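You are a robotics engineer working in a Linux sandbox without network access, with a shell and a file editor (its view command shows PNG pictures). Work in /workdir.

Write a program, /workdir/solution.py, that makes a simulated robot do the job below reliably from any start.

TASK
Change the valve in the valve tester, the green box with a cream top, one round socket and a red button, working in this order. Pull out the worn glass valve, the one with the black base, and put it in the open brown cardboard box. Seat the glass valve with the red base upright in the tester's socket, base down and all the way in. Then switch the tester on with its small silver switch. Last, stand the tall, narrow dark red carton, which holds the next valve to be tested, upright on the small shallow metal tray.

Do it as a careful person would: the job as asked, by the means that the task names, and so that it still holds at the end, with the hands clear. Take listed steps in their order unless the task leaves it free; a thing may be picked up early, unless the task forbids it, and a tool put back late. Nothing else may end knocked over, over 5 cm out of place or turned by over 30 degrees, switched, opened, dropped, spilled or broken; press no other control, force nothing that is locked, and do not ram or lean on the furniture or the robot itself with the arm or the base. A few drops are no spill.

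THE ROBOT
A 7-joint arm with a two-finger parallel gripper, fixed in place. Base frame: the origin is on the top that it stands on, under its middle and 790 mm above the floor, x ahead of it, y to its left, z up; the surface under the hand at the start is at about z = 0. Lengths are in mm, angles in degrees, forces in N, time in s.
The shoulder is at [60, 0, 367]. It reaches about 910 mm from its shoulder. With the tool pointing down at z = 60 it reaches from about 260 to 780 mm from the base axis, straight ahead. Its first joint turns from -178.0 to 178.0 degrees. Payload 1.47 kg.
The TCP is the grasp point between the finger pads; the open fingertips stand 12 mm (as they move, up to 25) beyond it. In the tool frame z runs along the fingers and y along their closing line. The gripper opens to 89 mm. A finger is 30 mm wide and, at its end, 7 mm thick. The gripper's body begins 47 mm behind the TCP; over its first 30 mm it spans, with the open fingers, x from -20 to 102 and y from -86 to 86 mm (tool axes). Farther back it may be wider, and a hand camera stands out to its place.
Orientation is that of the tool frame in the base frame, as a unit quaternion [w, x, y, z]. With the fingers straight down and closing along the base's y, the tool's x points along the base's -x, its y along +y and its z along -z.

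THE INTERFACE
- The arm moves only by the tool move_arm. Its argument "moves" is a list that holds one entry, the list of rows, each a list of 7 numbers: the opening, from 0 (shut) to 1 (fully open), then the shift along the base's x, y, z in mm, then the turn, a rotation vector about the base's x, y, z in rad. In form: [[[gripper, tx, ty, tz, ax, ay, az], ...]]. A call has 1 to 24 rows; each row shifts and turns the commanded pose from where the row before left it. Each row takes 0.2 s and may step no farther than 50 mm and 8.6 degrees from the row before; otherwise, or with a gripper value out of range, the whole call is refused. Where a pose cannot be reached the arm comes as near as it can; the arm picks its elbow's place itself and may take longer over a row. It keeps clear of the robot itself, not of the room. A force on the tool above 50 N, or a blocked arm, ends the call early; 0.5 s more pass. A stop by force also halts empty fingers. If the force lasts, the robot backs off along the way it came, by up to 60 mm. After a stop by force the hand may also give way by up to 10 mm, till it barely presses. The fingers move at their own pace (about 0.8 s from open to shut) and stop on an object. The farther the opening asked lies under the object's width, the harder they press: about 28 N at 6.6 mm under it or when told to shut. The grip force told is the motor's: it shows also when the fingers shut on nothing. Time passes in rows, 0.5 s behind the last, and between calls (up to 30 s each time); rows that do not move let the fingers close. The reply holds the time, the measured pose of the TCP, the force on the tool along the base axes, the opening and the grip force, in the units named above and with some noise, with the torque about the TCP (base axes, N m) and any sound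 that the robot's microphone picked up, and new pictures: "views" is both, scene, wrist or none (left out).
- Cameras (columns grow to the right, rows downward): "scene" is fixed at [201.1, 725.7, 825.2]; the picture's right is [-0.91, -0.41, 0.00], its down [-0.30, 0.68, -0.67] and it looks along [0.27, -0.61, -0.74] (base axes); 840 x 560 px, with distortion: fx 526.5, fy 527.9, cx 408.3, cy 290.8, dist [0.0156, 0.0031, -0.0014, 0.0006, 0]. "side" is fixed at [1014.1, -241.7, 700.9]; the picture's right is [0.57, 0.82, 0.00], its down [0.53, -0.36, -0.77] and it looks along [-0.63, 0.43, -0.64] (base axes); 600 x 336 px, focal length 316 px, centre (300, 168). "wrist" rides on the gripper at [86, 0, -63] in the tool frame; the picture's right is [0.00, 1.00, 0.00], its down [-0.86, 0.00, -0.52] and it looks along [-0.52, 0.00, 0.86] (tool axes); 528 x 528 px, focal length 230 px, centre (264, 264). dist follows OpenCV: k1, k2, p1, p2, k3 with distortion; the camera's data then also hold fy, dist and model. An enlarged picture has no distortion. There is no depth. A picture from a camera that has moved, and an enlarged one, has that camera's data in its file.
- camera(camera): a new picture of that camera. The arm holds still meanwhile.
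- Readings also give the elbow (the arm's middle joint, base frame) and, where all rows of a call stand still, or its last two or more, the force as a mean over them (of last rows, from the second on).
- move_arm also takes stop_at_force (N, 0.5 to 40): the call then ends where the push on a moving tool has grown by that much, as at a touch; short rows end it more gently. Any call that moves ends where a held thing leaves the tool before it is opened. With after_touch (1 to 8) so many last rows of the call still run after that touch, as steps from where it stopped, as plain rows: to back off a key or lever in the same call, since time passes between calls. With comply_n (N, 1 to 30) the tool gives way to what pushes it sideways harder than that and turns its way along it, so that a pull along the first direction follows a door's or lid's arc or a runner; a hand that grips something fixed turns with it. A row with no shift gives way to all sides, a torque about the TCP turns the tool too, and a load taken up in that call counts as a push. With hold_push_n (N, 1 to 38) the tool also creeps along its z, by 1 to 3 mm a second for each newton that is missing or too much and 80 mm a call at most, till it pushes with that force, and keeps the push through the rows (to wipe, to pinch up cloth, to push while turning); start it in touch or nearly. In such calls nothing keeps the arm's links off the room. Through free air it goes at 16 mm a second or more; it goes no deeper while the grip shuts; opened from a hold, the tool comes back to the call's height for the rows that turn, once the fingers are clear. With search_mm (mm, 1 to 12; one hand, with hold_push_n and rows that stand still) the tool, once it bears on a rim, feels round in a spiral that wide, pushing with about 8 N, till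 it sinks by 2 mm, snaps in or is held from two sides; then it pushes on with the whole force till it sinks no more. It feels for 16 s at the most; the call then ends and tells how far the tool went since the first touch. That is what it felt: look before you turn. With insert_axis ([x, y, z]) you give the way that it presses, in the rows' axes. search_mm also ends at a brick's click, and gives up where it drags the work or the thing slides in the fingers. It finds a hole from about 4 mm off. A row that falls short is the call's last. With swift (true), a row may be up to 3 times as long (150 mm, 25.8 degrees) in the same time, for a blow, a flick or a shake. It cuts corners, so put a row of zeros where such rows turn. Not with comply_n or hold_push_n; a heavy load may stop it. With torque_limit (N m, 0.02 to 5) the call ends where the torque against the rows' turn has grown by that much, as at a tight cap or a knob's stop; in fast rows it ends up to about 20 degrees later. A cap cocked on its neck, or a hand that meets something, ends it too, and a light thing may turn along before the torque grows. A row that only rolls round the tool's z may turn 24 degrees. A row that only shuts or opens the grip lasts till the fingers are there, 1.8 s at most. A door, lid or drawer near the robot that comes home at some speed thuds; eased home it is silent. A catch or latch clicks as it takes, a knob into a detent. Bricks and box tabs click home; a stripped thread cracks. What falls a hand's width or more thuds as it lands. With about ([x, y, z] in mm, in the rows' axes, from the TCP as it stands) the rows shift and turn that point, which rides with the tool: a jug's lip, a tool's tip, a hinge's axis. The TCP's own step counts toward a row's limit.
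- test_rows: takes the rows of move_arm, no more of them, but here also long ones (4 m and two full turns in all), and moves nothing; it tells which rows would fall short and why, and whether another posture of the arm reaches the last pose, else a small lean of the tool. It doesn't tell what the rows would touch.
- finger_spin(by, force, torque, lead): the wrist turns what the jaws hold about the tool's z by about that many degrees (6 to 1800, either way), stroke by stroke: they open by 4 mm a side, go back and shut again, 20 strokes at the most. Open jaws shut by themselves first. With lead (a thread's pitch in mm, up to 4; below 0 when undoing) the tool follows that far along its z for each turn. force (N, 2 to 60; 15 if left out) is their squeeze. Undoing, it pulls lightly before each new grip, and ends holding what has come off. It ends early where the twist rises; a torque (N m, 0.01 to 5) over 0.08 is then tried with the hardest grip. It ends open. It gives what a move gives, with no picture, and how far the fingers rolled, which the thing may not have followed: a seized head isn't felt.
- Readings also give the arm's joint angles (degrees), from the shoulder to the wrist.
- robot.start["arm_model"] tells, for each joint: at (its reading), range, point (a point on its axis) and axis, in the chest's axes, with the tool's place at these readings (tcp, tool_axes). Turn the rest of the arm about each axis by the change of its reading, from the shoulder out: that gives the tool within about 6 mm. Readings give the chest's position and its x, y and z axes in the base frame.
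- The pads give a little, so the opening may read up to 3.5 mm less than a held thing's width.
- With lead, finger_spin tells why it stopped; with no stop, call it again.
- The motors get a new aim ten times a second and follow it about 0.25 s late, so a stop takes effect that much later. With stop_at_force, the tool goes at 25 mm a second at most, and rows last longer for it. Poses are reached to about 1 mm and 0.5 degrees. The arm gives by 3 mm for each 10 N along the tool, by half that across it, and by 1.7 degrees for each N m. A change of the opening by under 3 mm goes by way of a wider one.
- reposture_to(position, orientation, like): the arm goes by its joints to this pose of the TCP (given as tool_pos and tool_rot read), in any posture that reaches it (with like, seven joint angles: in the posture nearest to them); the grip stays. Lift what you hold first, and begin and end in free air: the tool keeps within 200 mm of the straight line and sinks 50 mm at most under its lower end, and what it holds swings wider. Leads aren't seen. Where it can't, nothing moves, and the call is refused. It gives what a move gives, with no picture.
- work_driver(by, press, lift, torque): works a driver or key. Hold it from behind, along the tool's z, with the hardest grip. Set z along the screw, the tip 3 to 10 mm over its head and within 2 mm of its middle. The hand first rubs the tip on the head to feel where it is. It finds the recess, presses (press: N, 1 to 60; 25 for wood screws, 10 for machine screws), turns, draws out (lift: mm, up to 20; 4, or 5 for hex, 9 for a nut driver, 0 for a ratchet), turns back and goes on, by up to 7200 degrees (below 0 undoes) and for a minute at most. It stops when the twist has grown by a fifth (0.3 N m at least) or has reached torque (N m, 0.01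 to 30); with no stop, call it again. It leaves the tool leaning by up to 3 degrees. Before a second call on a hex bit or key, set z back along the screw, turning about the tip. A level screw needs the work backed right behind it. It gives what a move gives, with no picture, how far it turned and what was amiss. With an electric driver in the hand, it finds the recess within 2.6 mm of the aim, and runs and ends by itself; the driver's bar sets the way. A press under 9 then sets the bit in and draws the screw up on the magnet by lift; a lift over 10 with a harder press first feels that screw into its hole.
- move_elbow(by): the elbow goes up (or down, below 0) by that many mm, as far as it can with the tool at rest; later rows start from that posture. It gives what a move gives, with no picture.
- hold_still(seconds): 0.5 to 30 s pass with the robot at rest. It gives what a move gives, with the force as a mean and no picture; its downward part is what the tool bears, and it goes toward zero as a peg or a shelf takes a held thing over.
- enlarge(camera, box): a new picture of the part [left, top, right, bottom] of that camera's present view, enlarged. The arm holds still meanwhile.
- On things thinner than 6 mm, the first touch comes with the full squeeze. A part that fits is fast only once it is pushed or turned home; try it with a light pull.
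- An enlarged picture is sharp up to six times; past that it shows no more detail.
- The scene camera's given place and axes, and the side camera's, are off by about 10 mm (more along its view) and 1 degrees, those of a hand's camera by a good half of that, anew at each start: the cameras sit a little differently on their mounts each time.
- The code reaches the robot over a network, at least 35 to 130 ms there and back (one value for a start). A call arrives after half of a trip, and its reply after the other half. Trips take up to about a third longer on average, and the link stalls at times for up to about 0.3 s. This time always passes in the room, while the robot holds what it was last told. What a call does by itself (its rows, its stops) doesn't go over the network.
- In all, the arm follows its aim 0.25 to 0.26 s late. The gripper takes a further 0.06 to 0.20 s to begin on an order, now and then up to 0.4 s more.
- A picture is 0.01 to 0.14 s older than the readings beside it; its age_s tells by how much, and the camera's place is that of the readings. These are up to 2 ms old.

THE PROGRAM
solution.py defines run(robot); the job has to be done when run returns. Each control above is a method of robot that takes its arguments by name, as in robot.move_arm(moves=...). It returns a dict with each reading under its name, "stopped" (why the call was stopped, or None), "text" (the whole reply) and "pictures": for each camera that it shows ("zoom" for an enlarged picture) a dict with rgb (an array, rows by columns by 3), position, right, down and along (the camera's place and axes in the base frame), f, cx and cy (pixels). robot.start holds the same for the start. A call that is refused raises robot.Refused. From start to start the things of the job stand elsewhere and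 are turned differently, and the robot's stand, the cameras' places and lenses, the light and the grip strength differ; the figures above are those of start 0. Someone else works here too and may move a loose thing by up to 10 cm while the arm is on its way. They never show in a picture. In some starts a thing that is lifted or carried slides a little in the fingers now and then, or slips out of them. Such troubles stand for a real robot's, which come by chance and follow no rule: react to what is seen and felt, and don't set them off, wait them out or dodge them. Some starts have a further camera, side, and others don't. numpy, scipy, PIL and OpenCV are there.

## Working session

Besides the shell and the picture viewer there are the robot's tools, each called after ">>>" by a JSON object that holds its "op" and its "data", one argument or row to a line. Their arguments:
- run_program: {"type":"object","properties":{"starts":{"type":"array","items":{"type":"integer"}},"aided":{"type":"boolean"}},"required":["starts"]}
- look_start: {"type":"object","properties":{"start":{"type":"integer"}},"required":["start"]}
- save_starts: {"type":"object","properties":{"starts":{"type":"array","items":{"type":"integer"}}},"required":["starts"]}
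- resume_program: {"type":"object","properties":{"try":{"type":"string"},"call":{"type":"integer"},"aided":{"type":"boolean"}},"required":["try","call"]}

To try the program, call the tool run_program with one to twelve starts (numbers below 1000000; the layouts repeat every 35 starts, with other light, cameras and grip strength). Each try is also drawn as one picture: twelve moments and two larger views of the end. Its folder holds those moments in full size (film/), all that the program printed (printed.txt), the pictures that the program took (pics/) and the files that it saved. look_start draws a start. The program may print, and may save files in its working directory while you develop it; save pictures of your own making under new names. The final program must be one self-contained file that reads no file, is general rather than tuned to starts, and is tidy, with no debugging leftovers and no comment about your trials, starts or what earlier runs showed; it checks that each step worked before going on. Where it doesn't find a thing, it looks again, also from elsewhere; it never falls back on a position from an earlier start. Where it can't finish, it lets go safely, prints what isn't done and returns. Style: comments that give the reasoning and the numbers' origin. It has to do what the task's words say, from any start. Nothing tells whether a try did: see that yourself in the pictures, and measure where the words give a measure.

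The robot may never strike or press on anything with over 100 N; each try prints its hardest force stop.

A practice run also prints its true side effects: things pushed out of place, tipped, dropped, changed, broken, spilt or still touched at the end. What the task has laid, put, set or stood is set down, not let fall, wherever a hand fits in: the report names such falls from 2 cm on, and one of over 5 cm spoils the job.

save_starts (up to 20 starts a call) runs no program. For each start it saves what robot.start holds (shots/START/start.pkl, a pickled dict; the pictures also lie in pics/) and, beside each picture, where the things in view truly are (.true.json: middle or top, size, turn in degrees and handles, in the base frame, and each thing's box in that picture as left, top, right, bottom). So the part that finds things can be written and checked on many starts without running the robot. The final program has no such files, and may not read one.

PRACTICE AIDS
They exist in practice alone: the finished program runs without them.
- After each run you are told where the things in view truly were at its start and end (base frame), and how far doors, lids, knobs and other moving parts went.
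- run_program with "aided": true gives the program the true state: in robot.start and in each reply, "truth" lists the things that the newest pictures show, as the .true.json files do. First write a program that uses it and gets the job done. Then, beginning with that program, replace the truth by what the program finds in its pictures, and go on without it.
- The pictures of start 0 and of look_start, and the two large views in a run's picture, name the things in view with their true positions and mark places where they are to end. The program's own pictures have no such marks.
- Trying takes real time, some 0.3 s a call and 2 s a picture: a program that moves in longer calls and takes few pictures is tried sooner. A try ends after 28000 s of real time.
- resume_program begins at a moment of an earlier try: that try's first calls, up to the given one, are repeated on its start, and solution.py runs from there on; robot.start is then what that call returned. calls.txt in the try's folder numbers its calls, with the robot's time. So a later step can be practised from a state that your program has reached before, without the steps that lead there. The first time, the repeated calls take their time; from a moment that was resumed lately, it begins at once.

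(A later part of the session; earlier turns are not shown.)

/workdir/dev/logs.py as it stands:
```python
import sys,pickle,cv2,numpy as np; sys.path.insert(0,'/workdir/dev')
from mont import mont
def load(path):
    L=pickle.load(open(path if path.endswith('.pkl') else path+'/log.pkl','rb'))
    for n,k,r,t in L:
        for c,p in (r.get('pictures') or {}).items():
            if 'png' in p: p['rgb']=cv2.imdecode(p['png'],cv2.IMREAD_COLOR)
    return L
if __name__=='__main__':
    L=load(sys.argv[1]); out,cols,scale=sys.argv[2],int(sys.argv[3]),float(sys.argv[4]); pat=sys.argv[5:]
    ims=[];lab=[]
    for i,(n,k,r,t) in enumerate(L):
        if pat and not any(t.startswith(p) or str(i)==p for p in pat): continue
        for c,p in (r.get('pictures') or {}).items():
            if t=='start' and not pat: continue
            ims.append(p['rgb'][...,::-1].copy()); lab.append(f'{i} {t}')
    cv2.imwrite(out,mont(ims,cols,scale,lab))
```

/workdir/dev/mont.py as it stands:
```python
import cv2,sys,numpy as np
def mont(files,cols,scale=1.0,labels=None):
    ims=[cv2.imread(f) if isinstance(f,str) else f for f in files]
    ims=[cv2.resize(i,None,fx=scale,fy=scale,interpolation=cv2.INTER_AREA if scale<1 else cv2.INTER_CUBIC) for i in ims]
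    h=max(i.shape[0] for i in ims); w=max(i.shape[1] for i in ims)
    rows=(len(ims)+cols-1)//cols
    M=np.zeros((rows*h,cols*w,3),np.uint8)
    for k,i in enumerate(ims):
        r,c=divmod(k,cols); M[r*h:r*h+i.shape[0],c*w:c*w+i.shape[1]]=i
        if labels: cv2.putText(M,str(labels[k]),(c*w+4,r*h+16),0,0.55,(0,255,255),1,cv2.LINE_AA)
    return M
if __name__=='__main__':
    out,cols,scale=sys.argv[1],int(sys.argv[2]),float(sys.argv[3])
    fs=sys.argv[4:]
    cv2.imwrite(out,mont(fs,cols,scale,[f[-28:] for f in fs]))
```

>>> {"op": "run_program", "data": {
  "starts": [1,4,5,7,9,11],
  "aided": true
}}

```text
start 1: the program ran to its end; ended at 151 s after 117 calls; force stops 0; side effects: none; picture: runs/007_start1/film.png
truly, at the start (base frame, mm): power valve middle [732.0, -53.0, 105.0], turned -45.0 degrees; mailing carton middle [430.0, 479.0, 50.0], turned -64.0 degrees; power valve middle [322.0, 342.0, 41.0], turned 58.0 degrees; valve tester socket top [732.0, -53.0, 63.0], turned -135.0 degrees; valve tester power switch middle [753.0, 68.0, 72.0], turned to -0.0 degrees (shut 0.0, open 50.0); boxed power valve middle [593.0, 222.0, 48.0], turned -59.0 degrees; parts tray middle [691.0, 161.0, 7.0], turned -42.0 degrees; fume extractor fan wheel middle [432.0, -346.0, 115.0], turned to 0.0 degrees (shut 0.0, open 360.0); jack plug with its wire hooked on middle [235.0, -128.0, 88.0], turned -135.0 degrees; spring vice sprung jaw middle [218.0, -135.0, 77.0], slid to 0.5 (shut 0.0, open 16.0); fume extractor middle [431.0, -346.0, 101.0], turned -135.0 degrees; soldering station heat knob middle [527.0, -209.0, 62.0], turned to 0.0 degrees (shut 0.0, open 270.0); solder wire dispenser middle [371.0, -102.0, 31.0], turned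 -135.0 degrees; soldering station power switch middle [577.0, -155.0, 64.0], turned to -0.0 degrees (shut 0.0, open 50.0); fume extractor power switch middle [423.0, -274.0, 17.0], turned to -0.0 degrees (shut 0.0, open 50.0); metronome pendulum catch middle [446.0, 148.0, 202.0], turned to -0.0 degrees (shut 0.0, open 70.0)
truly, at the end (base frame, mm): power valve middle [432.0, 480.0, 47.0], turned 11.0 degrees; mailing carton middle [430.0, 479.0, 50.0], turned -64.0 degrees; power valve middle [733.0, -53.0, 105.0], turned -39.0 degrees; valve tester socket top [732.0, -53.0, 63.0], turned -135.0 degrees; valve tester power switch middle [753.0, 68.0, 72.0], turned to 0.1 degrees (shut 0.0, open 50.0); boxed power valve middle [692.0, 161.0, 50.0], turned -42.0 degrees; parts tray middle [691.0, 161.0, 7.0], turned -42.0 degrees; battery meter test button middle [724.0, 229.0, 29.0], slid to -0.0 (shut 0.0, open 2.0); valve tester test button middle [714.0, 36.0, 63.0], slid to -0.0 (shut 0.0, open 2.0); battery meter middle [764.0, 227.0, 22.0], turned -135.0 degrees; radio microphone pack middle [650.0, 290.0, 28.0], turned -135.0 degrees; valve tester middle [735.0, -14.0, 39.0], turned -135.0 degrees; radio microphone pack middle [700.0, 340.0, 28.0], turned -135.0 degrees; radio microphone pack middle [597.0, 343.0, 28.0], turned -135.0 degrees; metronome middle [471.0, 123.0, 105.0], turned -135.0 degrees; pack charger power switch middle [907.0, 182.0, 42.0], turned to -0.0 degrees (shut 0.0, open 50.0)
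truly, parts that move: valve tester power switch turns from 0 (shut) to 50 (open) degrees: -0 at the start, -0 to 38.5 on the way, 0.1 at the end; fume extractor fan wheel turns from 0 (shut) to 360 (open) degrees: 0 at the start, 0 to 0 on the way, 0 at the end; spring vice sprung jaw slides from 0 (shut) to 16 (open) mm: 0.5 at the start, 0.5 to 0.5 on the way, 0.5 at the end; soldering station heat knob turns from 0 (shut) to 270 (open) degrees: 0 at the start, 0 to 0 on the way, 0 at the end; soldering station power switch turns from 0 (shut) to 50 (open) degrees: -0 at the start, -0 to -0 on the way, -0 at the end; fume extractor power switch turns from 0 (shut) to 50 (open) degrees: -0 at the start, -0 to -0 on the way, -0 at the end; metronome pendulum catch turns from 0 (shut) to 70 (open) degrees: -0 at the start, -0 to -0 on the way, -0 at the end; metronome pendulum turns from -28 (shut) to 28 (open) degrees: 0 at the start, 0 to 0 on the way, 0 at the end
2.9  16.6   0.    0. ] 72.8
pick red [322.  342.   53.   52.5  10. ] gaps 17.851406068260985 12.903648998804737
to_red go [322.  342.  123.   52.5  10. ] 2 0.0s err [ 1.6 -0.4  1.7] q [33.4, 12.8, 16.6, 145.5, -14.3, 12.5, 10.7] [313.4  11.8   0.    0. ] 75.3
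  inhand gripped_red [-1.6  0.8 11.6] tilt 0 w 28.3 28.0
  inhand lifted_red [-1.8 -0.1 12. ] tilt 0 w 28.3 28.1
socket [732.  -53.  114.  -44.5  10. ] 12.903648998804737
to_socket go [732.  -53.  169.  -44.5  10. ] 3 2.0s err [ 1.1 -1.3 -1.5] q [0.6, 45.1, -4.7, 80.5, -4.4, 47.3, 44.9] [567.9  47.3   8.9  47.2] 95.0
  inhand over_socket [-1.9 -0.1 11.7] tilt 0 w 28.3 27.6
  STOP stopped in row 4: the force on the tool changed by as much as was asked; the commanded pose now lies on the row's line, as far along as the tool got 28.3
put red [0.6 0.3 2.4] [-0.5, -0.3, -0.5]
  inhand down_red [-1.3 -0.  11.4] tilt 0 w 28.3 28.1
  now {'name': 'power valve', 'centre': [733.0, -53.0, 105.0], 'size': [31.0, 31.0, 81.0], 'yaw': -39.0, 'tilt': 0, 'foot_top_z': [64.0, 145.0], 'c': array([733., -53., 105.])}
switch gap [56.4]
to_switch go [729.8  82.1 177.1  45.   15. ] 3 0.1s err [-1.1 -0.1 -0.8] q [-12.9, 43.9, 22.7, 86.6, -9.0, 40.9, -36.3] [553.1  41.6  14.2  49.9] 107.6
switch -6.505382386916242 [0.1, -0.4, 3.1]
to_seecarton go [568.7 211.9 200.   22.6  20. ] 2 0.0s err [-1.6  0.  -0.8] q [7.6, 16.0, 14.3, 128.3, -12.0, 16.3, 9.3] [397.2  16.5   0.    0. ] 122.6
pick carton [593. 222.  67.  31.  10.] gaps 37.068754549662046 26.606240290764255
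to_carton go [593. 222. 137.  31.  10.] 2 0.0s err [-1.   1.3  2.2] q [7.2, 30.9, 15.7, 112.8, -13.0, 28.0, -0.1] [460.2  27.1   3.1  11.3] 124.8
  inhand gripped_carton [-3.3  0.2 18.5] tilt 0 w 38.2 27.8
  inhand lifted_carton [-3.   0.1 19.1] tilt 0 w 38.2 28.2
tray [691. 161.  70.  48.  10.] 26.606240290764255
to_tray go [691. 161. 160.  48.  10.] 2 0.0s err [ 0.   3.  -1.6] q [-4.8, 43.1, 22.3, 89.7, -13.3, 42.0, -27.8] [541.7  41.7   8.4  40.9] 139.7
  inhand over_tray [-3.8  0.1 18.8] tilt 0 w 38.2 27.5
  STOP stopped in row 3: the force on the tool changed by as much as was asked; the commanded pose now lies on the row's line, as far along as the tool got 38.2
put carton [ 0.9 -0.5 -1.3] [-0.4, -0.6, 0.1]
  inhand down_carton [-2.9  0.  18.5] tilt 0 w 38.2 27.9
  now {'name': 'boxed power valve', 'centre': [692.0, 161.0, 50.0], 'size': [38.0, 38.0, 95.0], 'yaw': -42.0, 'tilt': 0, 'foot_top_z': [2.0, 97.0], 'c': array([692., 161.,  50.])}
real 353.3993043899536

start 4: the program ran to its end; ended at 154 s after 116 calls; force stops 0; side effects: none; picture: runs/007_start4/film.png
truly, at the start (base frame, mm): power valve middle [734.0, -90.0, 101.0], turned -99.0 degrees; mailing carton middle [603.0, 615.0, 50.0], turned 41.0 degrees; power valve middle [578.0, 74.0, 41.0], turned 134.0 degrees; valve tester socket top [697.0, -88.0, 63.0], turned -135.0 degrees; valve tester power switch middle [717.0, 32.0, 72.0], turned to -0.0 degrees (shut 0.0, open 50.0); boxed power valve middle [411.0, 328.0, 48.0], turned 43.0 degrees; parts tray middle [655.0, 125.0, 7.0], turned -42.0 degrees; metronome pendulum catch middle [410.0, 113.0, 202.0], turned to -0.0 degrees (shut 0.0, open 70.0); metronome pendulum middle [405.0, 118.0, 131.0], turned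 to 0.0 degrees (shut -28.0, open 28.0); metronome middle [436.0, 88.0, 105.0], turned -135.0 degrees; metronome winding key middle [389.0, 35.0, 40.0], turned to -0.0 degrees (shut 0.0, open 360.0); soldering iron middle [377.0, -23.0, 43.0], turned -135.0 degrees; radio microphone pack middle [615.0, 255.0, 28.0], turned -135.0 degrees; radio microphone pack middle [562.0, 308.0, 28.0], turned -135.0 degrees; valve tester test button middle [679.0, 0.0, 63.0], slid to -0.0 (shut 0.0, open 2.0); battery meter test button middle [689.0, 194.0, 29.0], slid to -0.0 (shut 0.0, open 2.0)
truly, at the end (base frame, mm): power valve middle [574.0, 590.0, 47.0], turned -43.0 degrees; mailing carton middle [603.0, 615.0, 50.0], turned 41.0 degrees; power valve middle [697.0, -87.0, 105.0], turned 78.0 degrees; valve tester socket top [697.0, -88.0, 63.0], turned -135.0 degrees; valve tester power switch middle [725.0, 25.0, 72.0], turned to 50.0 degrees (shut 0.0, open 50.0); boxed power valve middle [658.0, 130.0, 50.0], turned 48.0 degrees; parts tray middle [655.0, 125.0, 7.0], turned -42.0 degrees; battery meter test button middle [689.0, 194.0, 29.0], slid to -0.0 (shut 0.0, open 2.0); valve tester test button middle [679.0, 0.0, 63.0], slid to -0.0 (shut 0.0, open 2.0); battery meter middle [728.0, 191.0, 22.0], turned -135.0 degrees; radio microphone pack middle [615.0, 255.0, 28.0], turned -135.0 degrees; valve tester middle [700.0, -49.0, 39.0], turned -135.0 degrees; radio microphone pack middle [665.0, 304.0, 28.0], turned -135.0 degrees; radio microphone pack middle [562.0, 308.0, 28.0], turned -135.0 degrees; metronome middle [436.0, 88.0, 105.0], turned -135.0 degrees; pack charger power switch middle [871.0, 147.0, 42.0], turned to -0.0 degrees (shut 0.0, open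 50.0)
truly, parts that move: valve tester power switch turns from 0 (shut) to 50 (open) degrees: -0 at the start, -0 to 50 on the way, 50 at the end; metronome pendulum catch turns from 0 (shut) to 70 (open) degrees: -0 at the start, -0 to -0 on the way, -0 at the end; metronome pendulum turns from -28 (shut) to 28 (open) degrees: 0 at the start, 0 to 0 on the way, 0 at the end; metronome winding key turns from 0 (shut) to 360 (open) degrees: -0 at the start, -0 to -0 on the way, -0 at the end; valve tester test button slides from 0 (shut) to 2 (open) mm: -0 at the start, -0 to -0 on the way, -0 at the end; battery meter test button slides from 0 (shut) to 2 (open) mm: -0 at the start, -0 to -0 on the way, -0 at the end; soldering station power switch turns from 0 (shut) to 50 (open) degrees: -0 at the start, -0 to -0 on the way, -0 at the end; soldering station heat knob turns from 0 (shut) to 270 (open) degrees: 0 at the start, 0 to 0 on the way, 0 at the end
. ] gaps 23.25385493020596 12.766231522346253
to_red go [578.   74.  123.    8.1  10. ] 2 0.0s err [ 2.1  0.2 -0.1] q [3.7, 24.9, 4.2, 125.2, -5.6, 20.4, 4.5] [405.9  19.6   0.    0. ] 80.0
  inhand gripped_red [-1.5 -0.4 12.1] tilt 0 w 27.8 27.8
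  inhand lifted_red [-1.7 -0.5 11.8] tilt 0 w 27.8 27.9
socket [697.  -88.  114.  -47.9  10. ] 12.766231522346253
to_socket go [697.  -88.  169.  -47.9  10. ] 2 0.0s err [-1.   1.8 -1.1] q [4.4, 39.1, -12.7, 91.9, 1.7, 42.4, 41.6] [537.1  43.    9.5  48.1] 97.8
  inhand over_socket [-1.9  0.6 12.9] tilt 0 w 27.8 27.2
  STOP stopped in row 4: the force on the tool changed by as much as was asked; the commanded pose now lies on the row's line, as far along as the tool got 27.8
put red [0.2 0.  3.2] [-0.1, -0.3, 1.0]
  inhand down_red [-1.7 -0.3 11.9] tilt 0 w 27.8 27.9
  now {'name': 'power valve', 'centre': [697.0, -87.0, 105.0], 'size': [31.0, 31.0, 81.0], 'yaw': 78.0, 'tilt': 0, 'foot_top_z': [64.0, 145.0], 'c': array([697., -87., 105.])}
switch gap [59.4]
to_switch go [694.8  47.1 177.1  45.   15. ] 3 0.0s err [ 0.6  0.7 -0.2] q [-13.6, 36.4, 18.1, 97.5, 0.3, 36.8, -45.2] [517.4  37.8  16.2  54.9] 110.8
switch -5.020458146424517 [0.4, -1.7, 4.2]
to_seecarton go [391.8 310.  200.   43.1  20. ] 2 0.0s err [-3.9 -1.   0.1] q [10.2, -0.1, 33.0, 149.1, -1.9, 10.9, 2.0] [300.9  11.    0.    0. ] 124.8
pick carton [411. 328.  67.  43.  10.] gaps 44.66954034800995 26.606240290764255
to_carton go [411. 328. 137.  43.  10.] 2 0.0s err [-1.7 -0.1 -1.5] q [15.1, 18.7, 25.8, 135.1, -22.6, 19.2, 16.8] [362.8  18.    0.    0.1] 127.2
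  inhand gripped_carton [-3.4 -0.1 18.7] tilt 0 w 38.1 28.4
  inhand lifted_carton [-6.8 -0.4 30.5] tilt 10 w 38.1 28.2
tray [655. 125.  70.  48.  10.] 26.606240290764255
to_tray go [655. 125. 160.  48.  10.] 2 0.0s err [ 0.2 -0.3 -1.2] q [-14.1, 36.8, 27.5, 102.0, -15.2, 37.6, -29.0] [499.9  36.9   9.8  44.9] 142.3
  inhand over_tray [-7.4 -0.3 31.1] tilt 10 w 38.1 27.4
  STOP stopped in row 2: the force on the tool changed by as much as was asked; the commanded pose now lies on the row's line, as far along as the tool got 38.1
put carton [-0.2 -0.4 13.7] [-0.6, 0.1, 0.8]
  inhand down_carton [-7.2  0.4 30.9] tilt 9 w 38.1 27.7
  MOVED carton [654. 123.  52.] [658. 130.  50.] 0 at after_carton 117
  now {'name': 'boxed power valve', 'centre': [658.0, 130.0, 50.0], 'size': [38.0, 38.0, 95.0], 'yaw': 48.0, 'tilt': 0, 'foot_top_z': [2.0, 97.0], 'c': array([658., 130.,  50.])}
real 349.0352940559387

start 5: the program ran to its end; ended at 147 s after 115 calls; force stops 0; side effects: none; picture: runs/007_start5/film.png
truly, at the start (base frame, mm): power valve middle [732.0, -53.0, 105.0], turned -45.0 degrees; mailing carton middle [456.0, 472.0, 50.0], turned 14.0 degrees; power valve middle [517.0, 205.0, 41.0], turned 63.0 degrees; valve tester socket top [732.0, -53.0, 63.0], turned -135.0 degrees; valve tester power switch middle [753.0, 68.0, 72.0], turned to -0.0 degrees (shut 0.0, open 50.0); boxed power valve middle [589.0, 18.0, 48.0], turned 9.0 degrees; parts tray middle [691.0, 161.0, 7.0], turned -42.0 degrees; metronome pendulum catch middle [446.0, 148.0, 202.0], turned to -0.0 degrees (shut 0.0, open 70.0); metronome pendulum middle [440.0, 154.0, 131.0], turned to 0.0 degrees (shut -28.0, open 28.0); metronome middle [471.0, 123.0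, 105.0], turned -135.0 degrees; metronome winding key middle [424.0, 71.0, 40.0], turned to -0.0 degrees (shut 0.0, open 360.0); soldering iron middle [412.0, 13.0, 43.0], turned -135.0 degrees; jack plug with its wire hooked on middle [235.0, -128.0, 88.0], turned -135.0 degrees; solder wire dispenser middle [371.0, -102.0, 31.0], turned -135.0 degrees; spring vice sprung jaw middle [218.0, -135.0, 77.0], slid to 0.5 (shut 0.0, open 16.0); soldering iron cord middle [581.0, -77.0, 11.0]
truly, at the end (base frame, mm): power valve middle [455.0, 473.0, 47.0], turned 29.0 degrees; mailing carton middle [456.0, 472.0, 50.0], turned 14.0 degrees; power valve middle [733.0, -52.0, 105.0], turned 65.0 degrees; valve tester socket top [732.0, -53.0, 63.0], turned -135.0 degrees; valve tester power switch middle [753.0, 68.0, 72.0], turned to 0.1 degrees (shut 0.0, open 50.0); boxed power valve middle [689.0, 159.0, 50.0], turned 138.0 degrees; parts tray middle [691.0, 161.0, 7.0], turned -42.0 degrees; battery meter test button middle [724.0, 229.0, 29.0], slid to -0.0 (shut 0.0, open 2.0); valve tester test button middle [714.0, 36.0, 63.0], slid to -0.0 (shut 0.0, open 2.0); battery meter middle [764.0, 227.0, 22.0], turned -135.0 degrees; radio microphone pack middle [650.0, 290.0, 28.0], turned -135.0 degrees; valve tester middle [735.0, -14.0, 39.0], turned -135.0 degrees; radio microphone pack middle [700.0, 340.0, 28.0], turned -135.0 degrees; radio microphone pack middle [597.0, 343.0, 28.0], turned -135.0 degrees; metronome middle [471.0, 123.0, 105.0], turned -135.0 degrees; pack charger power switch middle [907.0, 182.0, 42.0], turned to -0.0 degrees (shut 0.0, open 50.0)
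truly, parts that move: valve tester power switch turns from 0 (shut) to 50 (open) degrees: -0 at the start, -0 to 38.7 on the way, 0.1 at the end; metronome pendulum catch turns from 0 (shut) to 70 (open) degrees: -0 at the start, -0 to -0 on the way, -0 at the end; metronome pendulum turns from -28 (shut) to 28 (open) degrees: 0 at the start, 0 to 0 on the way, 0 at the end; metronome winding key turns from 0 (shut) to 360 (open) degrees: -0 at the start, -0 to -0 on the way, -0 at the end; spring vice sprung jaw slides from 0 (shut) to 16 (open) mm: 0.5 at the start, 0.5 to 0.5 on the way, 0.5 at the end; soldering station heat knob turns from 0 (shut) to 270 (open) degrees: 0 at the start, 0 to 0 on the way, 0 at the end; soldering station power switch turns from 0 (shut) to 50 (open) degrees: -0 at the start, -0 to -0 on the way, -0 at the end; valve tester test button slides from 0 (shut) to 2 (open) mm: -0 at the start, -0 to -0 on the way, -0 at the end
7.8, -1.0] [331.1  17.6   0.    0. ] 71.3
pick red [517.  205.   53.   44.2 -10. ] gaps 12.84984472952138 12.903220770328222
to_red go [517.  205.  123.   44.2 -10. ] 2 0.0s err [-0.4 -1.1 -0.5] q [17.1, 30.0, 8.7, 111.1, -10.1, 49.3, -11.8] [466.7  48.6   4.2  15.9] 74.2
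  inhand gripped_red [ 1.7  0.3 11.9] tilt 0 w 28.5 26.6
  inhand lifted_red [ 1.8  0.3 12.4] tilt 0 w 27.8 26.4
socket [732.  -53.  114.   45.5 -10. ] 12.903220770328222
to_socket go [732.  -53.  169.   45.5 -10. ] 2 0.0s err [-1.6 -1.1 -0.6] q [-3.5, 58.8, 2.6, 52.6, -9.6, 75.5, -44.4] [629.4  76.2   7.5  45.4] 92.1
  inhand over_socket [ 2.   0.1 12. ] tilt 0 w 27.8 26.5
  STOP stopped in row 4: the force on the tool changed by as much as was asked; the commanded pose now lies on the row's line, as far along as the tool got 27.8
put red [0.6 1.  2.9] [-0.4, -0.4, 0.2]
  inhand down_red [ 2.1  0.5 11.7] tilt 0 w 27.8 26.7
  now {'name': 'power valve', 'centre': [733.0, -52.0, 105.0], 'size': [31.0, 31.0, 81.0], 'yaw': 65.0, 'tilt': 0, 'foot_top_z': [64.0, 145.0], 'c': array([733., -52., 105.])}
switch gap [56.9]
to_switch go [729.8  82.1 177.1  45.   15. ] 3 0.0s err [ 0.3  1.2 -0.9] q [-5.4, 42.5, 13.2, 86.2, 1.4, 40.9, -42.5] [553.1  41.6  14.2  49.9] 102.8
switch -5.656854249492412 [1.0, 0.2, 2.7]
to_seecarton go [562.7  17.1 200.    1.9  20. ] 2 0.0s err [ 1.5 -0.3  1.9] q [2.7, 8.2, -0.8, 138.0, -0.3, 13.7, 0.7] [349.4  13.4   0.    0. ] 117.8
pick carton [589.  18.  67. -81.   0.] gaps 11.761395153267713 27.42284884599337
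to_carton go [589.  18. 137. -81.   0.] 2 0.0s err [1.4 0.3 2.7] q [14.0, 27.6, -12.6, 114.0, 9.0, 39.4, 76.9] [453.6  38.4   0.   82.9] 121.8
  inhand gripped_carton [ 0.2  0.  19.4] tilt 0 w 37.9 26.7
  inhand lifted_carton [ 0.2  0.5 19.9] tilt 0 w 37.9 26.9
tray [691. 161.  70.  48.   0.] 27.42284884599337
to_tray go [691. 161. 160.  48.   0.] 2 0.0s err [-1.1 -1.5  0.7] q [5.1, 46.3, 12.9, 78.3, -11.0, 56.4, -28.3] [576.6  56.3   0.   33.7] 137.9
  inhand over_tray [ 0.1 -0.1 27. ] tilt 4 w 37.9 27.3
  STOP stopped in row 2: the force on the tool changed by as much as was asked; the commanded pose now lies on the row's line, as far along as the tool got 37.9
put carton [ 0.4 -0.1  7.9] [0.1, 1.3, 0.0]
  inhand down_carton [-0.3 -0.3 26.9] tilt 4 w 37.9 26.9
  now {'name': 'boxed power valve', 'centre': [689.0, 159.0, 50.0], 'size': [38.0, 38.0, 95.0], 'yaw': 138.0, 'tilt': 0, 'foot_top_z': [2.0, 97.0], 'c': array([689., 159.,  50.])}
real 329.35483860969543

start 7: the program ran to its end; ended at 158 s after 116 calls; force stops 0; side effects: none; picture: runs/007_start7/film.png
truly, at the start (base frame, mm): power valve middle [732.0, -53.0, 105.0], turned -45.0 degrees; mailing carton middle [494.0, 497.0, 50.0], turned 67.0 degrees; power valve middle [377.0, 304.0, 41.0], turned 58.0 degrees; valve tester socket top [732.0, -53.0, 63.0], turned -135.0 degrees; valve tester power switch middle [753.0, 68.0, 72.0], turned to -0.0 degrees (shut 0.0, open 50.0); boxed power valve middle [476.0, 246.0, 48.0], turned 126.0 degrees; parts tray middle [563.0, 212.0, 7.0], turned 57.0 degrees; metronome pendulum catch middle [446.0, 148.0, 202.0], turned to -0.0 degrees (shut 0.0, open 70.0); metronome pendulum middle [440.0, 154.0, 131.0], turned to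 0.0 degrees (shut -28.0, open 28.0); metronome middle [471.0, 123.0, 105.0], turned -135.0 degrees; metronome winding key middle [424.0, 71.0, 40.0], turned to -0.0 degrees (shut 0.0, open 360.0)
truly, at the end (base frame, mm): power valve middle [495.0, 497.0, 47.0], turned -32.0 degrees; mailing carton middle [494.0, 497.0, 50.0], turned 67.0 degrees; power valve middle [733.0, -54.0, 105.0], turned -31.0 degrees; valve tester socket top [732.0, -53.0, 63.0], turned -135.0 degrees; valve tester power switch middle [753.0, 68.0, 72.0], turned to 0.1 degrees (shut 0.0, open 50.0); boxed power valve middle [564.0, 213.0, 50.0], turned -123.0 degrees; parts tray middle [563.0, 212.0, 7.0], turned 57.0 degrees; metronome pendulum middle [440.0, 154.0, 131.0], turned to 0.0 degrees (shut -28.0, open 28.0); metronome pendulum catch middle [446.0, 148.0, 202.0], turned to -0.0 degrees (shut 0.0, open 70.0); metronome middle [471.0, 123.0, 105.0], turned -135.0 degrees; radio microphone pack middle [650.0, 290.0, 28.0], turned -135.0 degrees; radio microphone pack middle [597.0, 343.0, 28.0], turned -135.0 degrees; battery meter test button middle [724.0, 229.0, 29.0], slid to -0.0 (shut 0.0, open 2.0); radio microphone pack middle [700.0, 340.0, 28.0], turned -135.0 degrees; metronome winding key middle [424.0, 71.0, 40.0], turned to -0.0 degrees (shut 0.0, open 360.0); radio microphone pack middle [647.0, 393.0, 28.0], turned -135.0 degrees
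truly, parts that move: valve tester power switch turns from 0 (shut) to 50 (open) degrees: -0 at the start, -0 to 39.3 on the way, 0.1 at the end; metronome pendulum catch turns from 0 (shut) to 70 (open) degrees: -0 at the start, -0 to -0 on the way, -0 at the end; metronome pendulum turns from -28 (shut) to 28 (open) degrees: 0 at the start, 0 to 0 on the way, 0 at the end; metronome winding key turns from 0 (shut) to 360 (open) degrees: -0 at the start, -0 to -0 on the way, -0 at the end; soldering station power switch turns from 0 (shut) to 50 (open) degrees: -0 at the start, -0 to -0 on the way, -0 at the end; soldering station heat knob turns from 0 (shut) to 270 (open) degrees: 0 at the start, 0 to 0 on the way, 0 at the end; valve tester test button slides from 0 (shut) to 2 (open) mm: -0 at the start, -0 to -0 on the way, -0 at the end; battery meter test button slides from 0 (shut) to 2 (open) mm: -0 at the start, -0 to -0 on the way, -0 at the end
.5] [270.9  16.6   0.    0. ] 76.8
pick red [377.  304.   53.   43.8  10. ] gaps 27.63278853404117 12.903257453845587
to_red go [377.  304.  123.   43.8  10. ] 2 0.0s err [ 0.4  1.8 -1.2] q [46.8, 13.9, -2.5, 143.6, 1.7, 12.7, -0.9] [321.8  12.4   0.    0. ] 80.0
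  inhand gripped_red [-1.8 -0.3 12.1] tilt 0 w 27.9 27.4
  inhand lifted_red [-2.5  0.2 12.4] tilt 0 w 27.9 26.3
socket [732.  -53.  114.  -44.5  10. ] 12.903257453845587
to_socket go [732.  -53.  169.  -44.5  10. ] 3 0.6s err [ 1.   2.5 -3.7] q [16.3, 48.2, -26.0, 80.8, 16.5, 47.6, 33.7] [567.8  47.3   8.9  47.2] 98.4
  inhand over_socket [-2.5 -0.2 12.2] tilt 0 w 27.9 26.9
  STOP stopped in row 4: the force on the tool changed by as much as was asked; the commanded pose now lies on the row's line, as far along as the tool got 27.9
put red [0.7 0.4 3.2] [0.1, -0.3, 0.2]
  inhand down_red [-2.  -0.2 12. ] tilt 0 w 27.9 26.6
  now {'name': 'power valve', 'centre': [733.0, -54.0, 105.0], 'size': [31.0, 31.0, 81.0], 'yaw': -31.0, 'tilt': 0, 'foot_top_z': [64.0, 145.0], 'c': array([733., -54., 105.])}
switch gap [57.8]
to_switch go [729.8  82.1 177.1  45.   15. ] 3 0.1s err [ 0.2 -1.5  1.4] q [1.7, 41.5, 3.7, 86.3, 11.0, 41.3, -48.3] [552.9  41.6  14.2  49.9] 111.6
switch -7.21248916810276 [-0.2, 0.2, 3.4]
to_seecarton go [467.7 235.9 200.   50.6  10. ] 2 0.0s err [-2.6 -1.4  0.4] q [20.6, 5.6, 8.6, 136.7, 5.8, 28.1, -26.4] [362.   29.    7.1  27.3] 124.0
pick carton [476. 246.  67. -54.  10.] gaps 16.97277499793314 18.69414778284913
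to_carton go [476. 246. 137. -54.  10.] 3 0.7s err [-0.5 -1.1 -0.7] q [30.2, 20.6, 3.2, 125.4, -19.6, 35.6, 103.3] [407.2  34.8  16.9 101.2] 129.5
  inhand gripped_carton [-3.4 -0.1 18.4] tilt 0 w 38.2 26.8
  inhand lifted_carton [-3.   0.1 19. ] tilt 0 w 38.2 27.1
tray [563. 212.  70.  57.  10.] 18.69414778284913
to_tray go [563. 212. 160.  57.  10.] 5 0.1s err [ 0.1 -0.4  0.5] q [-6.9, 26.3, 28.8, 118.7, -11.7, 30.3, -28.7] [437.1  30.4  10.9  44.3] 146.7
  inhand over_tray [-2.9  0.  19.2] tilt 0 w 38.2 27.0
  STOP stopped in row 3: the force on the tool changed by as much as was asked; the commanded pose now lies on the row's line, as far along as the tool got 38.2
put carton [ 1.6  0.5 -1.3] [-0.3, -0.1, 0.7]
  inhand down_carton [-2.8  0.3 18.4] tilt 0 w 38.2 26.4
  now {'name': 'boxed power valve', 'centre': [564.0, 213.0, 50.0], 'size': [38.0, 38.0, 95.0], 'yaw': -123.0, 'tilt': 0, 'foot_top_z': [2.0, 97.0], 'c': array([564., 213.,  50.])}
real 362.39029717445374

start 9: the program ran to its end; ended at 144 s after 111 calls; force stops 0; side effects: none; picture: runs/007_start9/film.png
truly, at the start (base frame, mm): power valve middle [767.0, -17.0, 105.0], turned -45.0 degrees; mailing carton middle [390.0, 382.0, 50.0], turned -117.0 degrees; power valve middle [525.0, 275.0, 41.0], turned 106.0 degrees; valve tester socket top [767.0, -17.0, 63.0], turned -135.0 degrees; valve tester power switch middle [788.0, 103.0, 72.0], turned to -0.0 degrees (shut 0.0, open 50.0); boxed power valve middle [649.0, 251.0, 48.0], turned -169.0 degrees; parts tray middle [726.0, 196.0, 7.0], turned -42.0 degrees; fume extractor fan wheel middle [467.0, -311.0, 115.0], turned to 0.0 degrees (shut 0.0, open 360.0); jack plug with its wire hooked on middle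 [270.0, -92.0, 88.0], turned -135.0 degrees; spring vice sprung jaw middle [254.0, -100.0, 77.0], slid to 0.5 (shut 0.0, open 16.0); fume extractor middle [467.0, -311.0, 101.0], turned -135.0 degrees; solder wire dispenser middle [406.0, -67.0, 31.0], turned -135.0 degrees; soldering station heat knob middle [563.0, -173.0, 62.0], turned to 0.0 degrees (shut 0.0, open 270.0); fume extractor power switch middle [458.0, -239.0, 17.0], turned to -0.0 degrees (shut 0.0, open 50.0); cable tag printer power switch middle [317.0, -376.0, 87.0], turned to -0.0 degrees (shut 0.0, open 50.0); soldering station power switch middle [612.0, -119.0, 64.0], turned to -0.0 degrees (shut 0.0, open 50.0)
truly, at the end (base frame, mm): power valve middle [389.0, 382.0, 47.0], turned -55.0 degrees; mailing carton middle [390.0, 382.0, 50.0], turned -117.0 degrees; power valve middle [767.0, -17.0, 105.0], turned 34.0 degrees; valve tester socket top [767.0, -17.0, 63.0], turned -135.0 degrees; valve tester power switch middle [796.0, 95.0, 72.0], turned to 50.0 degrees (shut 0.0, open 50.0); boxed power valve middle [726.0, 196.0, 50.0], turned -132.0 degrees; parts tray middle [726.0, 196.0, 7.0], turned -42.0 degrees; battery meter test button middle [759.0, 265.0, 29.0], slid to -0.0 (shut 0.0, open 2.0); valve tester test button middle [750.0, 71.0, 63.0], slid to -0.0 (shut 0.0, open 2.0); battery meter middle [799.0, 262.0, 22.0], turned -135.0 degrees; radio microphone pack middle [686.0, 326.0, 28.0], turned -135.0 degrees; valve tester middle [771.0, 22.0, 39.0], turned -135.0 degrees; radio microphone pack middle [735.0, 375.0, 28.0], turned -135.0 degrees; metronome middle [507.0, 158.0, 105.0], turned -135.0 degrees; radio microphone pack middle [633.0, 379.0, 28.0], turned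 -135.0 degrees; metronome pendulum catch middle [481.0, 184.0, 202.0], turned to -0.0 degrees (shut 0.0, open 70.0)
truly, parts that move: valve tester power switch turns from 0 (shut) to 50 (open) degrees: -0 at the start, -0 to 50 on the way, 50 at the end; fume extractor fan wheel turns from 0 (shut) to 360 (open) degrees: 0 at the start, 0 to 0 on the way, 0 at the end; spring vice sprung jaw slides from 0 (shut) to 16 (open) mm: 0.5 at the start, 0.5 to 0.5 on the way, 0.5 at the end; soldering station heat knob turns from 0 (shut) to 270 (open) degrees: 0 at the start, 0 to 0 on the way, 0 at the end; fume extractor power switch turns from 0 (shut) to 50 (open) degrees: -0 at the start, -0 to -0 on the way, -0 at the end; cable tag printer power switch turns from 0 (shut) to 50 (open) degrees: -0 at the start, -0 to -0 on the way, -0 at the end; soldering station power switch turns from 0 (shut) to 50 (open) degrees: -0 at the start, -0 to -0 on the way, -0 at the end; metronome pendulum catch turns from 0 (shut) to 70 (open) degrees: -0 at the start, -0 to -0 on the way, -0 at the end
134.2, 1.0, 18.9, -0.7] [369.6  19.3   0.    0. ] 69.5
pick red [525.  275.   53.   30.6   0. ] gaps 11.01494989386957 14.169048852868873
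to_red go [525.  275.  123.   30.6   0. ] 2 0.0s err [0.8 1.7 0.8] q [31.1, 30.3, -0.5, 111.9, 0.9, 37.5, -0.6] [464.1  37.7   0.    0. ] 72.8
  inhand gripped_red [ 0.2 -0.3 11.9] tilt 0 w 28.0 22.5
  inhand lifted_red [ 0.9  0.7 12.5] tilt 0 w 28.0 23.5
socket [767.  -17.  114.  -41.4   0. ] 14.169048852868873
to_socket go [767.  -17.  169.  -41.4   0. ] 3 0.1s err [-0.1  0.1  0.5] q [6.0, 62.4, -16.7, 48.4, 15.8, 70.7, 34.4] [633.  70.   0.  40.] 90.2
  inhand over_socket [ 1.1 -0.3 11.8] tilt 0 w 28.0 22.9
  STOP stopped in row 4: the force on the tool changed by as much as was asked; the commanded pose now lies on the row's line, as far along as the tool got 28.0
put red [0.5 0.  2.9] [-0.4, 0.2, 0.3]
  inhand down_red [ 1.  -0.5 11.9] tilt 0 w 28.0 23.0
  now {'name': 'power valve', 'centre': [767.0, -17.0, 105.0], 'size': [31.0, 31.0, 81.0], 'yaw': 34.0, 'tilt': 0, 'foot_top_z': [64.0, 145.0], 'c': array([767., -17., 105.])}
switch gap [56.7]
to_switch go [764.8 118.1 177.1  45.   15. ] 3 0.3s err [-0.5 -1.2  0.1] q [3.1, 49.5, 6.2, 72.9, 6.3, 45.9, -42.3] [590.6  47.   12.3  45.1] 102.2
switch -7.283199846221432 [0.6, 0.0, 0.5]
to_seecarton go [624.8 240.7 200.   23.1  20. ] 2 0.0s err [-0.7 -3.4 -0.2] q [26.7, 25.0, -4.0, 113.3, 4.6, 22.0, -4.2] [459.7  21.8   0.    0. ] 115.6
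pick carton [649. 251.  67.  11.  10.] gaps 25.549778534467052 25.99193633684142
to_carton go [649. 251. 137.  11.  10.] 2 0.0s err [-0.2 -2.5 -0.7] q [30.0, 40.4, -7.8, 95.3, 4.8, 35.4, 9.4] [523.5  34.7   3.6  15.3] 118.8
  inhand gripped_carton [-3.1  0.2 18.6] tilt 0 w 38.1 22.8
  inhand lifted_carton [-3.6 -0.8 19.5] tilt 0 w 38.1 22.7
tray [726. 196.  70.  48.  10.] 25.99193633684142
to_tray go [726. 196. 160.  48.  10.] 2 0.0s err [1.6 2.1 0. ] q [12.2, 49.8, 4.5, 73.8, 2.2, 48.4, -34.3] [583.5  47.9   7.2  37.3] 134.1
  inhand over_tray [-3.3 -0.3 18.9] tilt 0 w 38.1 23.2
  STOP stopped in row 3: the force on the tool changed by as much as was asked; the commanded pose now lies on the row's line, as far along as the tool got 38.1
put carton [-0.5 -0.6 -0.7] [-0.2, 0.7, -0.3]
  inhand down_carton [-3.9 -0.2 18.9] tilt 1 w 38.1 22.9
  now {'name': 'boxed power valve', 'centre': [726.0, 196.0, 50.0], 'size': [38.0, 38.0, 95.0], 'yaw': -132.0, 'tilt': 0, 'foot_top_z': [2.0, 97.0], 'c': array([726., 196.,  50.])}
real 333.3400864601135

start 11: the program ran to its end; ended at 157 s after 112 calls; force stops 0; side effects: none; picture: runs/007_start11/film.png
truly, at the start (base frame, mm): power valve middle [732.0, -53.0, 105.0], turned -45.0 degrees; mailing carton middle [397.0, 440.0, 50.0], turned -83.0 degrees; power valve middle [565.0, 297.0, 41.0], turned -151.0 degrees; valve tester socket top [732.0, -53.0, 63.0], turned -135.0 degrees; valve tester power switch middle [753.0, 68.0, 72.0], turned to -0.0 degrees (shut 0.0, open 50.0); boxed power valve middle [559.0, 75.0, 48.0], turned -60.0 degrees; parts tray middle [667.0, 130.0, 7.0], turned -53.0 degrees; metronome pendulum catch middle [446.0, 148.0, 202.0], turned to -0.0 degrees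 (shut 0.0, open 70.0); metronome pendulum middle [440.0, 154.0, 131.0], turned to 0.0 degrees (shut -28.0, open 28.0)
truly, at the end (base frame, mm): power valve middle [408.0, 441.0, 47.0], turned 7.0 degrees; mailing carton middle [397.0, 440.0, 50.0], turned -83.0 degrees; power valve middle [732.0, -52.0, 105.0], turned 84.0 degrees; valve tester socket top [732.0, -53.0, 63.0], turned -135.0 degrees; valve tester power switch middle [760.0, 60.0, 72.0], turned to 50.0 degrees (shut 0.0, open 50.0); boxed power valve middle [666.0, 130.0, 50.0], turned 37.0 degrees; parts tray middle [667.0, 130.0, 7.0], turned -53.0 degrees; valve tester test button middle [714.0, 36.0, 63.0], slid to -0.0 (shut 0.0, open 2.0); battery meter test button middle [724.0, 229.0, 29.0], slid to -0.0 (shut 0.0, open 2.0); battery meter middle [764.0, 227.0, 22.0], turned -135.0 degrees; valve tester middle [735.0, -14.0, 39.0], turned -135.0 degrees; radio microphone pack middle [650.0, 290.0, 28.0], turned -135.0 degrees; metronome middle [471.0, 123.0, 105.0], turned -135.0 degrees; metronome pendulum catch middle [446.0, 148.0, 202.0], turned to -0.0 degrees (shut 0.0, open 70.0); metronome pendulum middle [440.0, 154.0, 131.0], turned to 0.0 degrees (shut -28.0, open 28.0); radio microphone pack middle [700.0, 340.0, 28.0], turned -135.0 degrees
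truly, parts that move: valve tester power switch turns from 0 (shut) to 50 (open) degrees: -0 at the start, -0 to 50 on the way, 50 at the end; metronome pendulum catch turns from 0 (shut) to 70 (open) degrees: -0 at the start, -0 to -0 on the way, -0 at the end; metronome pendulum turns from -28 (shut) to 28 (open) degrees: 0 at the start, 0 to 0 on the way, 0 at the end; metronome winding key turns from 0 (shut) to 360 (open) degrees: -0 at the start, -0 to -0 on the way, -0 at the end; soldering station power switch turns from 0 (shut) to 50 (open) degrees: -0 at the start, -0 to -0 on the way, -0 at the end; soldering station heat knob turns from 0 (shut) to 270 (open) degrees: 0 at the start, 0 to 0 on the way, 0 at the end; valve tester test button slides from 0 (shut) to 2 (open) mm: -0 at the start, -0 to -0 on the way, -0 at the end; battery meter test button slides from 0 (shut) to 2 (open) mm: -0 at the start, -0 to -0 on the way, -0 at the end
, 3.6] [414.6  22.    0.    0. ] 79.2
pick red [565.  297.   53.   80.5  10. ] gaps 14.66578301615947 12.902792239730516
to_red go [565.  297.  123.   80.5  10. ] 2 0.0s err [ 0.1 -0.2  0.1] q [8.4, 36.9, 21.8, 106.7, -8.8, 32.9, -47.8] [484.9  33.4  13.7  62.7] 82.7
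  inhand gripped_red [-2.8  0.  12.4] tilt 0 w 27.8 28.2
  inhand lifted_red [-3.1 -0.2 12.8] tilt 0 w 27.8 28.1
socket [732.  -53.  114.  -44.5  10. ] 12.902792239730516
to_socket go [732.  -53.  169.  -44.5  10. ] 2 0.0s err [-1.2 -1.1  2.2] q [8.8, 45.1, -15.6, 81.7, 5.6, 46.7, 39.1] [567.8  47.3   8.9  47.2] 98.4
  inhand over_socket [-3.   0.3 12.5] tilt 0 w 27.8 28.4
  STOP stopped in row 3: the force on the tool changed by as much as was asked; the commanded pose now lies on the row's line, as far along as the tool got 27.8
put red [0.  0.3 3.8] [-0.2, 0.0, 0.7]
  inhand down_red [-2.8  0.5 12.5] tilt 0 w 27.8 28.1
  now {'name': 'power valve', 'centre': [732.0, -52.0, 105.0], 'size': [31.0, 31.0, 81.0], 'yaw': 84.0, 'tilt': 0, 'foot_top_z': [64.0, 145.0], 'c': array([732., -52., 105.])}
switch gap [60.6]
to_switch go [729.8  82.1 177.1  45.   15. ] 3 0.0s err [-0.4 -1.6  1. ] q [-5.9, 42.3, 13.4, 86.3, 1.2, 41.1, -42.4] [553.   41.6  14.2  49.9] 111.1
switch -7.707463914933406 [0.4, -0.1, 0.0]
to_seecarton go [533.2  80.2 200.  -11.4  20. ] 2 0.0s err [-1.1 -0.7 -1.6] q [23.4, 5.2, -14.0, 141.9, -23.6, 14.7, 42.7] [336.6  16.6  23.2  42.3] 127.1
pick carton [559.  75.  67. -60. -10.] gaps 15.388742450376284 22.01978007110744
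to_carton go [559.  75. 137. -60. -10.] 2 0.0s err [-0.5 -0.3 -0.3] q [12.8, 25.8, -7.4, 116.1, 17.5, 43.7, 52.3] [447.4  43.2  12.9  56. ] 130.6
  inhand gripped_carton [ 3.4 -0.1 18.8] tilt 0 w 38.4 27.1
  inhand lifted_carton [ 3.2 -0.4 18.8] tilt 0 w 38.4 27.4
tray [667. 130.  70.  37. -10.] 22.01978007110744
to_tray go [667. 130. 160.  37. -10.] 2 0.0s err [-0.2  0.4  0.3] q [10.1, 47.8, 5.2, 73.2, -8.5, 68.7, -19.2] [586.9  68.1   4.2  21.7] 146.7
  inhand over_tray [ 3.5  0.2 19.1] tilt 0 w 38.4 27.5
  STOP stopped in row 3: the force on the tool changed by as much as was asked; the commanded pose now lies on the row's line, as far along as the tool got 38.4
put carton [-1.1  0.1 -0.8] [0.2, -0.4, 0.9]
  inhand down_carton [ 3.4  0.1 18.9] tilt 0 w 38.4 27.7
  now {'name': 'boxed power valve', 'centre': [666.0, 130.0, 50.0], 'size': [38.0, 38.0, 95.0], 'yaw': 37.0, 'tilt': 0, 'foot_top_z': [2.0, 97.0], 'c': array([666., 130.,  50.])}
real 343.61694383621216
```

```bash
cd /workdir && grep -h -E "MOVED|SOUND|TROUBLE" runs/007_*/printed.txt | cut -c1-200; grep -E "inhand" runs/007_*/printed.txt | grep -v "tilt [01] " | cut -c1-150; grep -h -E "^pick|^box" runs/007_*/printed.txt | cut -c1-100 | head -8; python3 dev/logs.py runs/007_start5 tmp/m1.png 4 0.75 survey
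```

```text
  MOVED carton [654. 123.  52.] [658. 130.  50.] 0 at after_carton 117
runs/007_start4/printed.txt:  inhand lifted_carton [-6.8 -0.4 30.5] tilt 10 w 38.1 28.2
runs/007_start4/printed.txt:  inhand over_tray [-7.4 -0.3 31.1] tilt 10 w 38.1 27.4
runs/007_start4/printed.txt:  inhand down_carton [-7.2  0.4 30.9] tilt 9 w 38.1 27.7
runs/007_start5/printed.txt:  inhand over_tray [ 0.1 -0.1 27. ] tilt 4 w 37.9 27.3
runs/007_start5/printed.txt:  inhand down_carton [-0.3 -0.3 26.9] tilt 4 w 37.9 26.9
pick worn [732.  -53.  129.   -4.5  20. ] gaps 26.06429106498094 27.34146542890889
box [430.  479.   70.   52.3  20. ] 27.34146542890889
pick red [322.  342.   53.   52.5  10. ] gaps 17.851406068260985 12.903648998804737
pick carton [593. 222.  67.  31.  10.] gaps 37.068754549662046 26.606240290764255
pick worn [732.  -53.  129.   -4.5  20. ] gaps 26.064487073895474 26.08268792678725
box [408.9 441.5  70.   51.7  20. ] 26.08268792678725
pick red [565.  297.   53.   80.5  10. ] gaps 14.66578301615947 12.902792239730516
pick carton [559.  75.  67. -60. -10.] gaps 15.388742450376284 22.01978007110744
```

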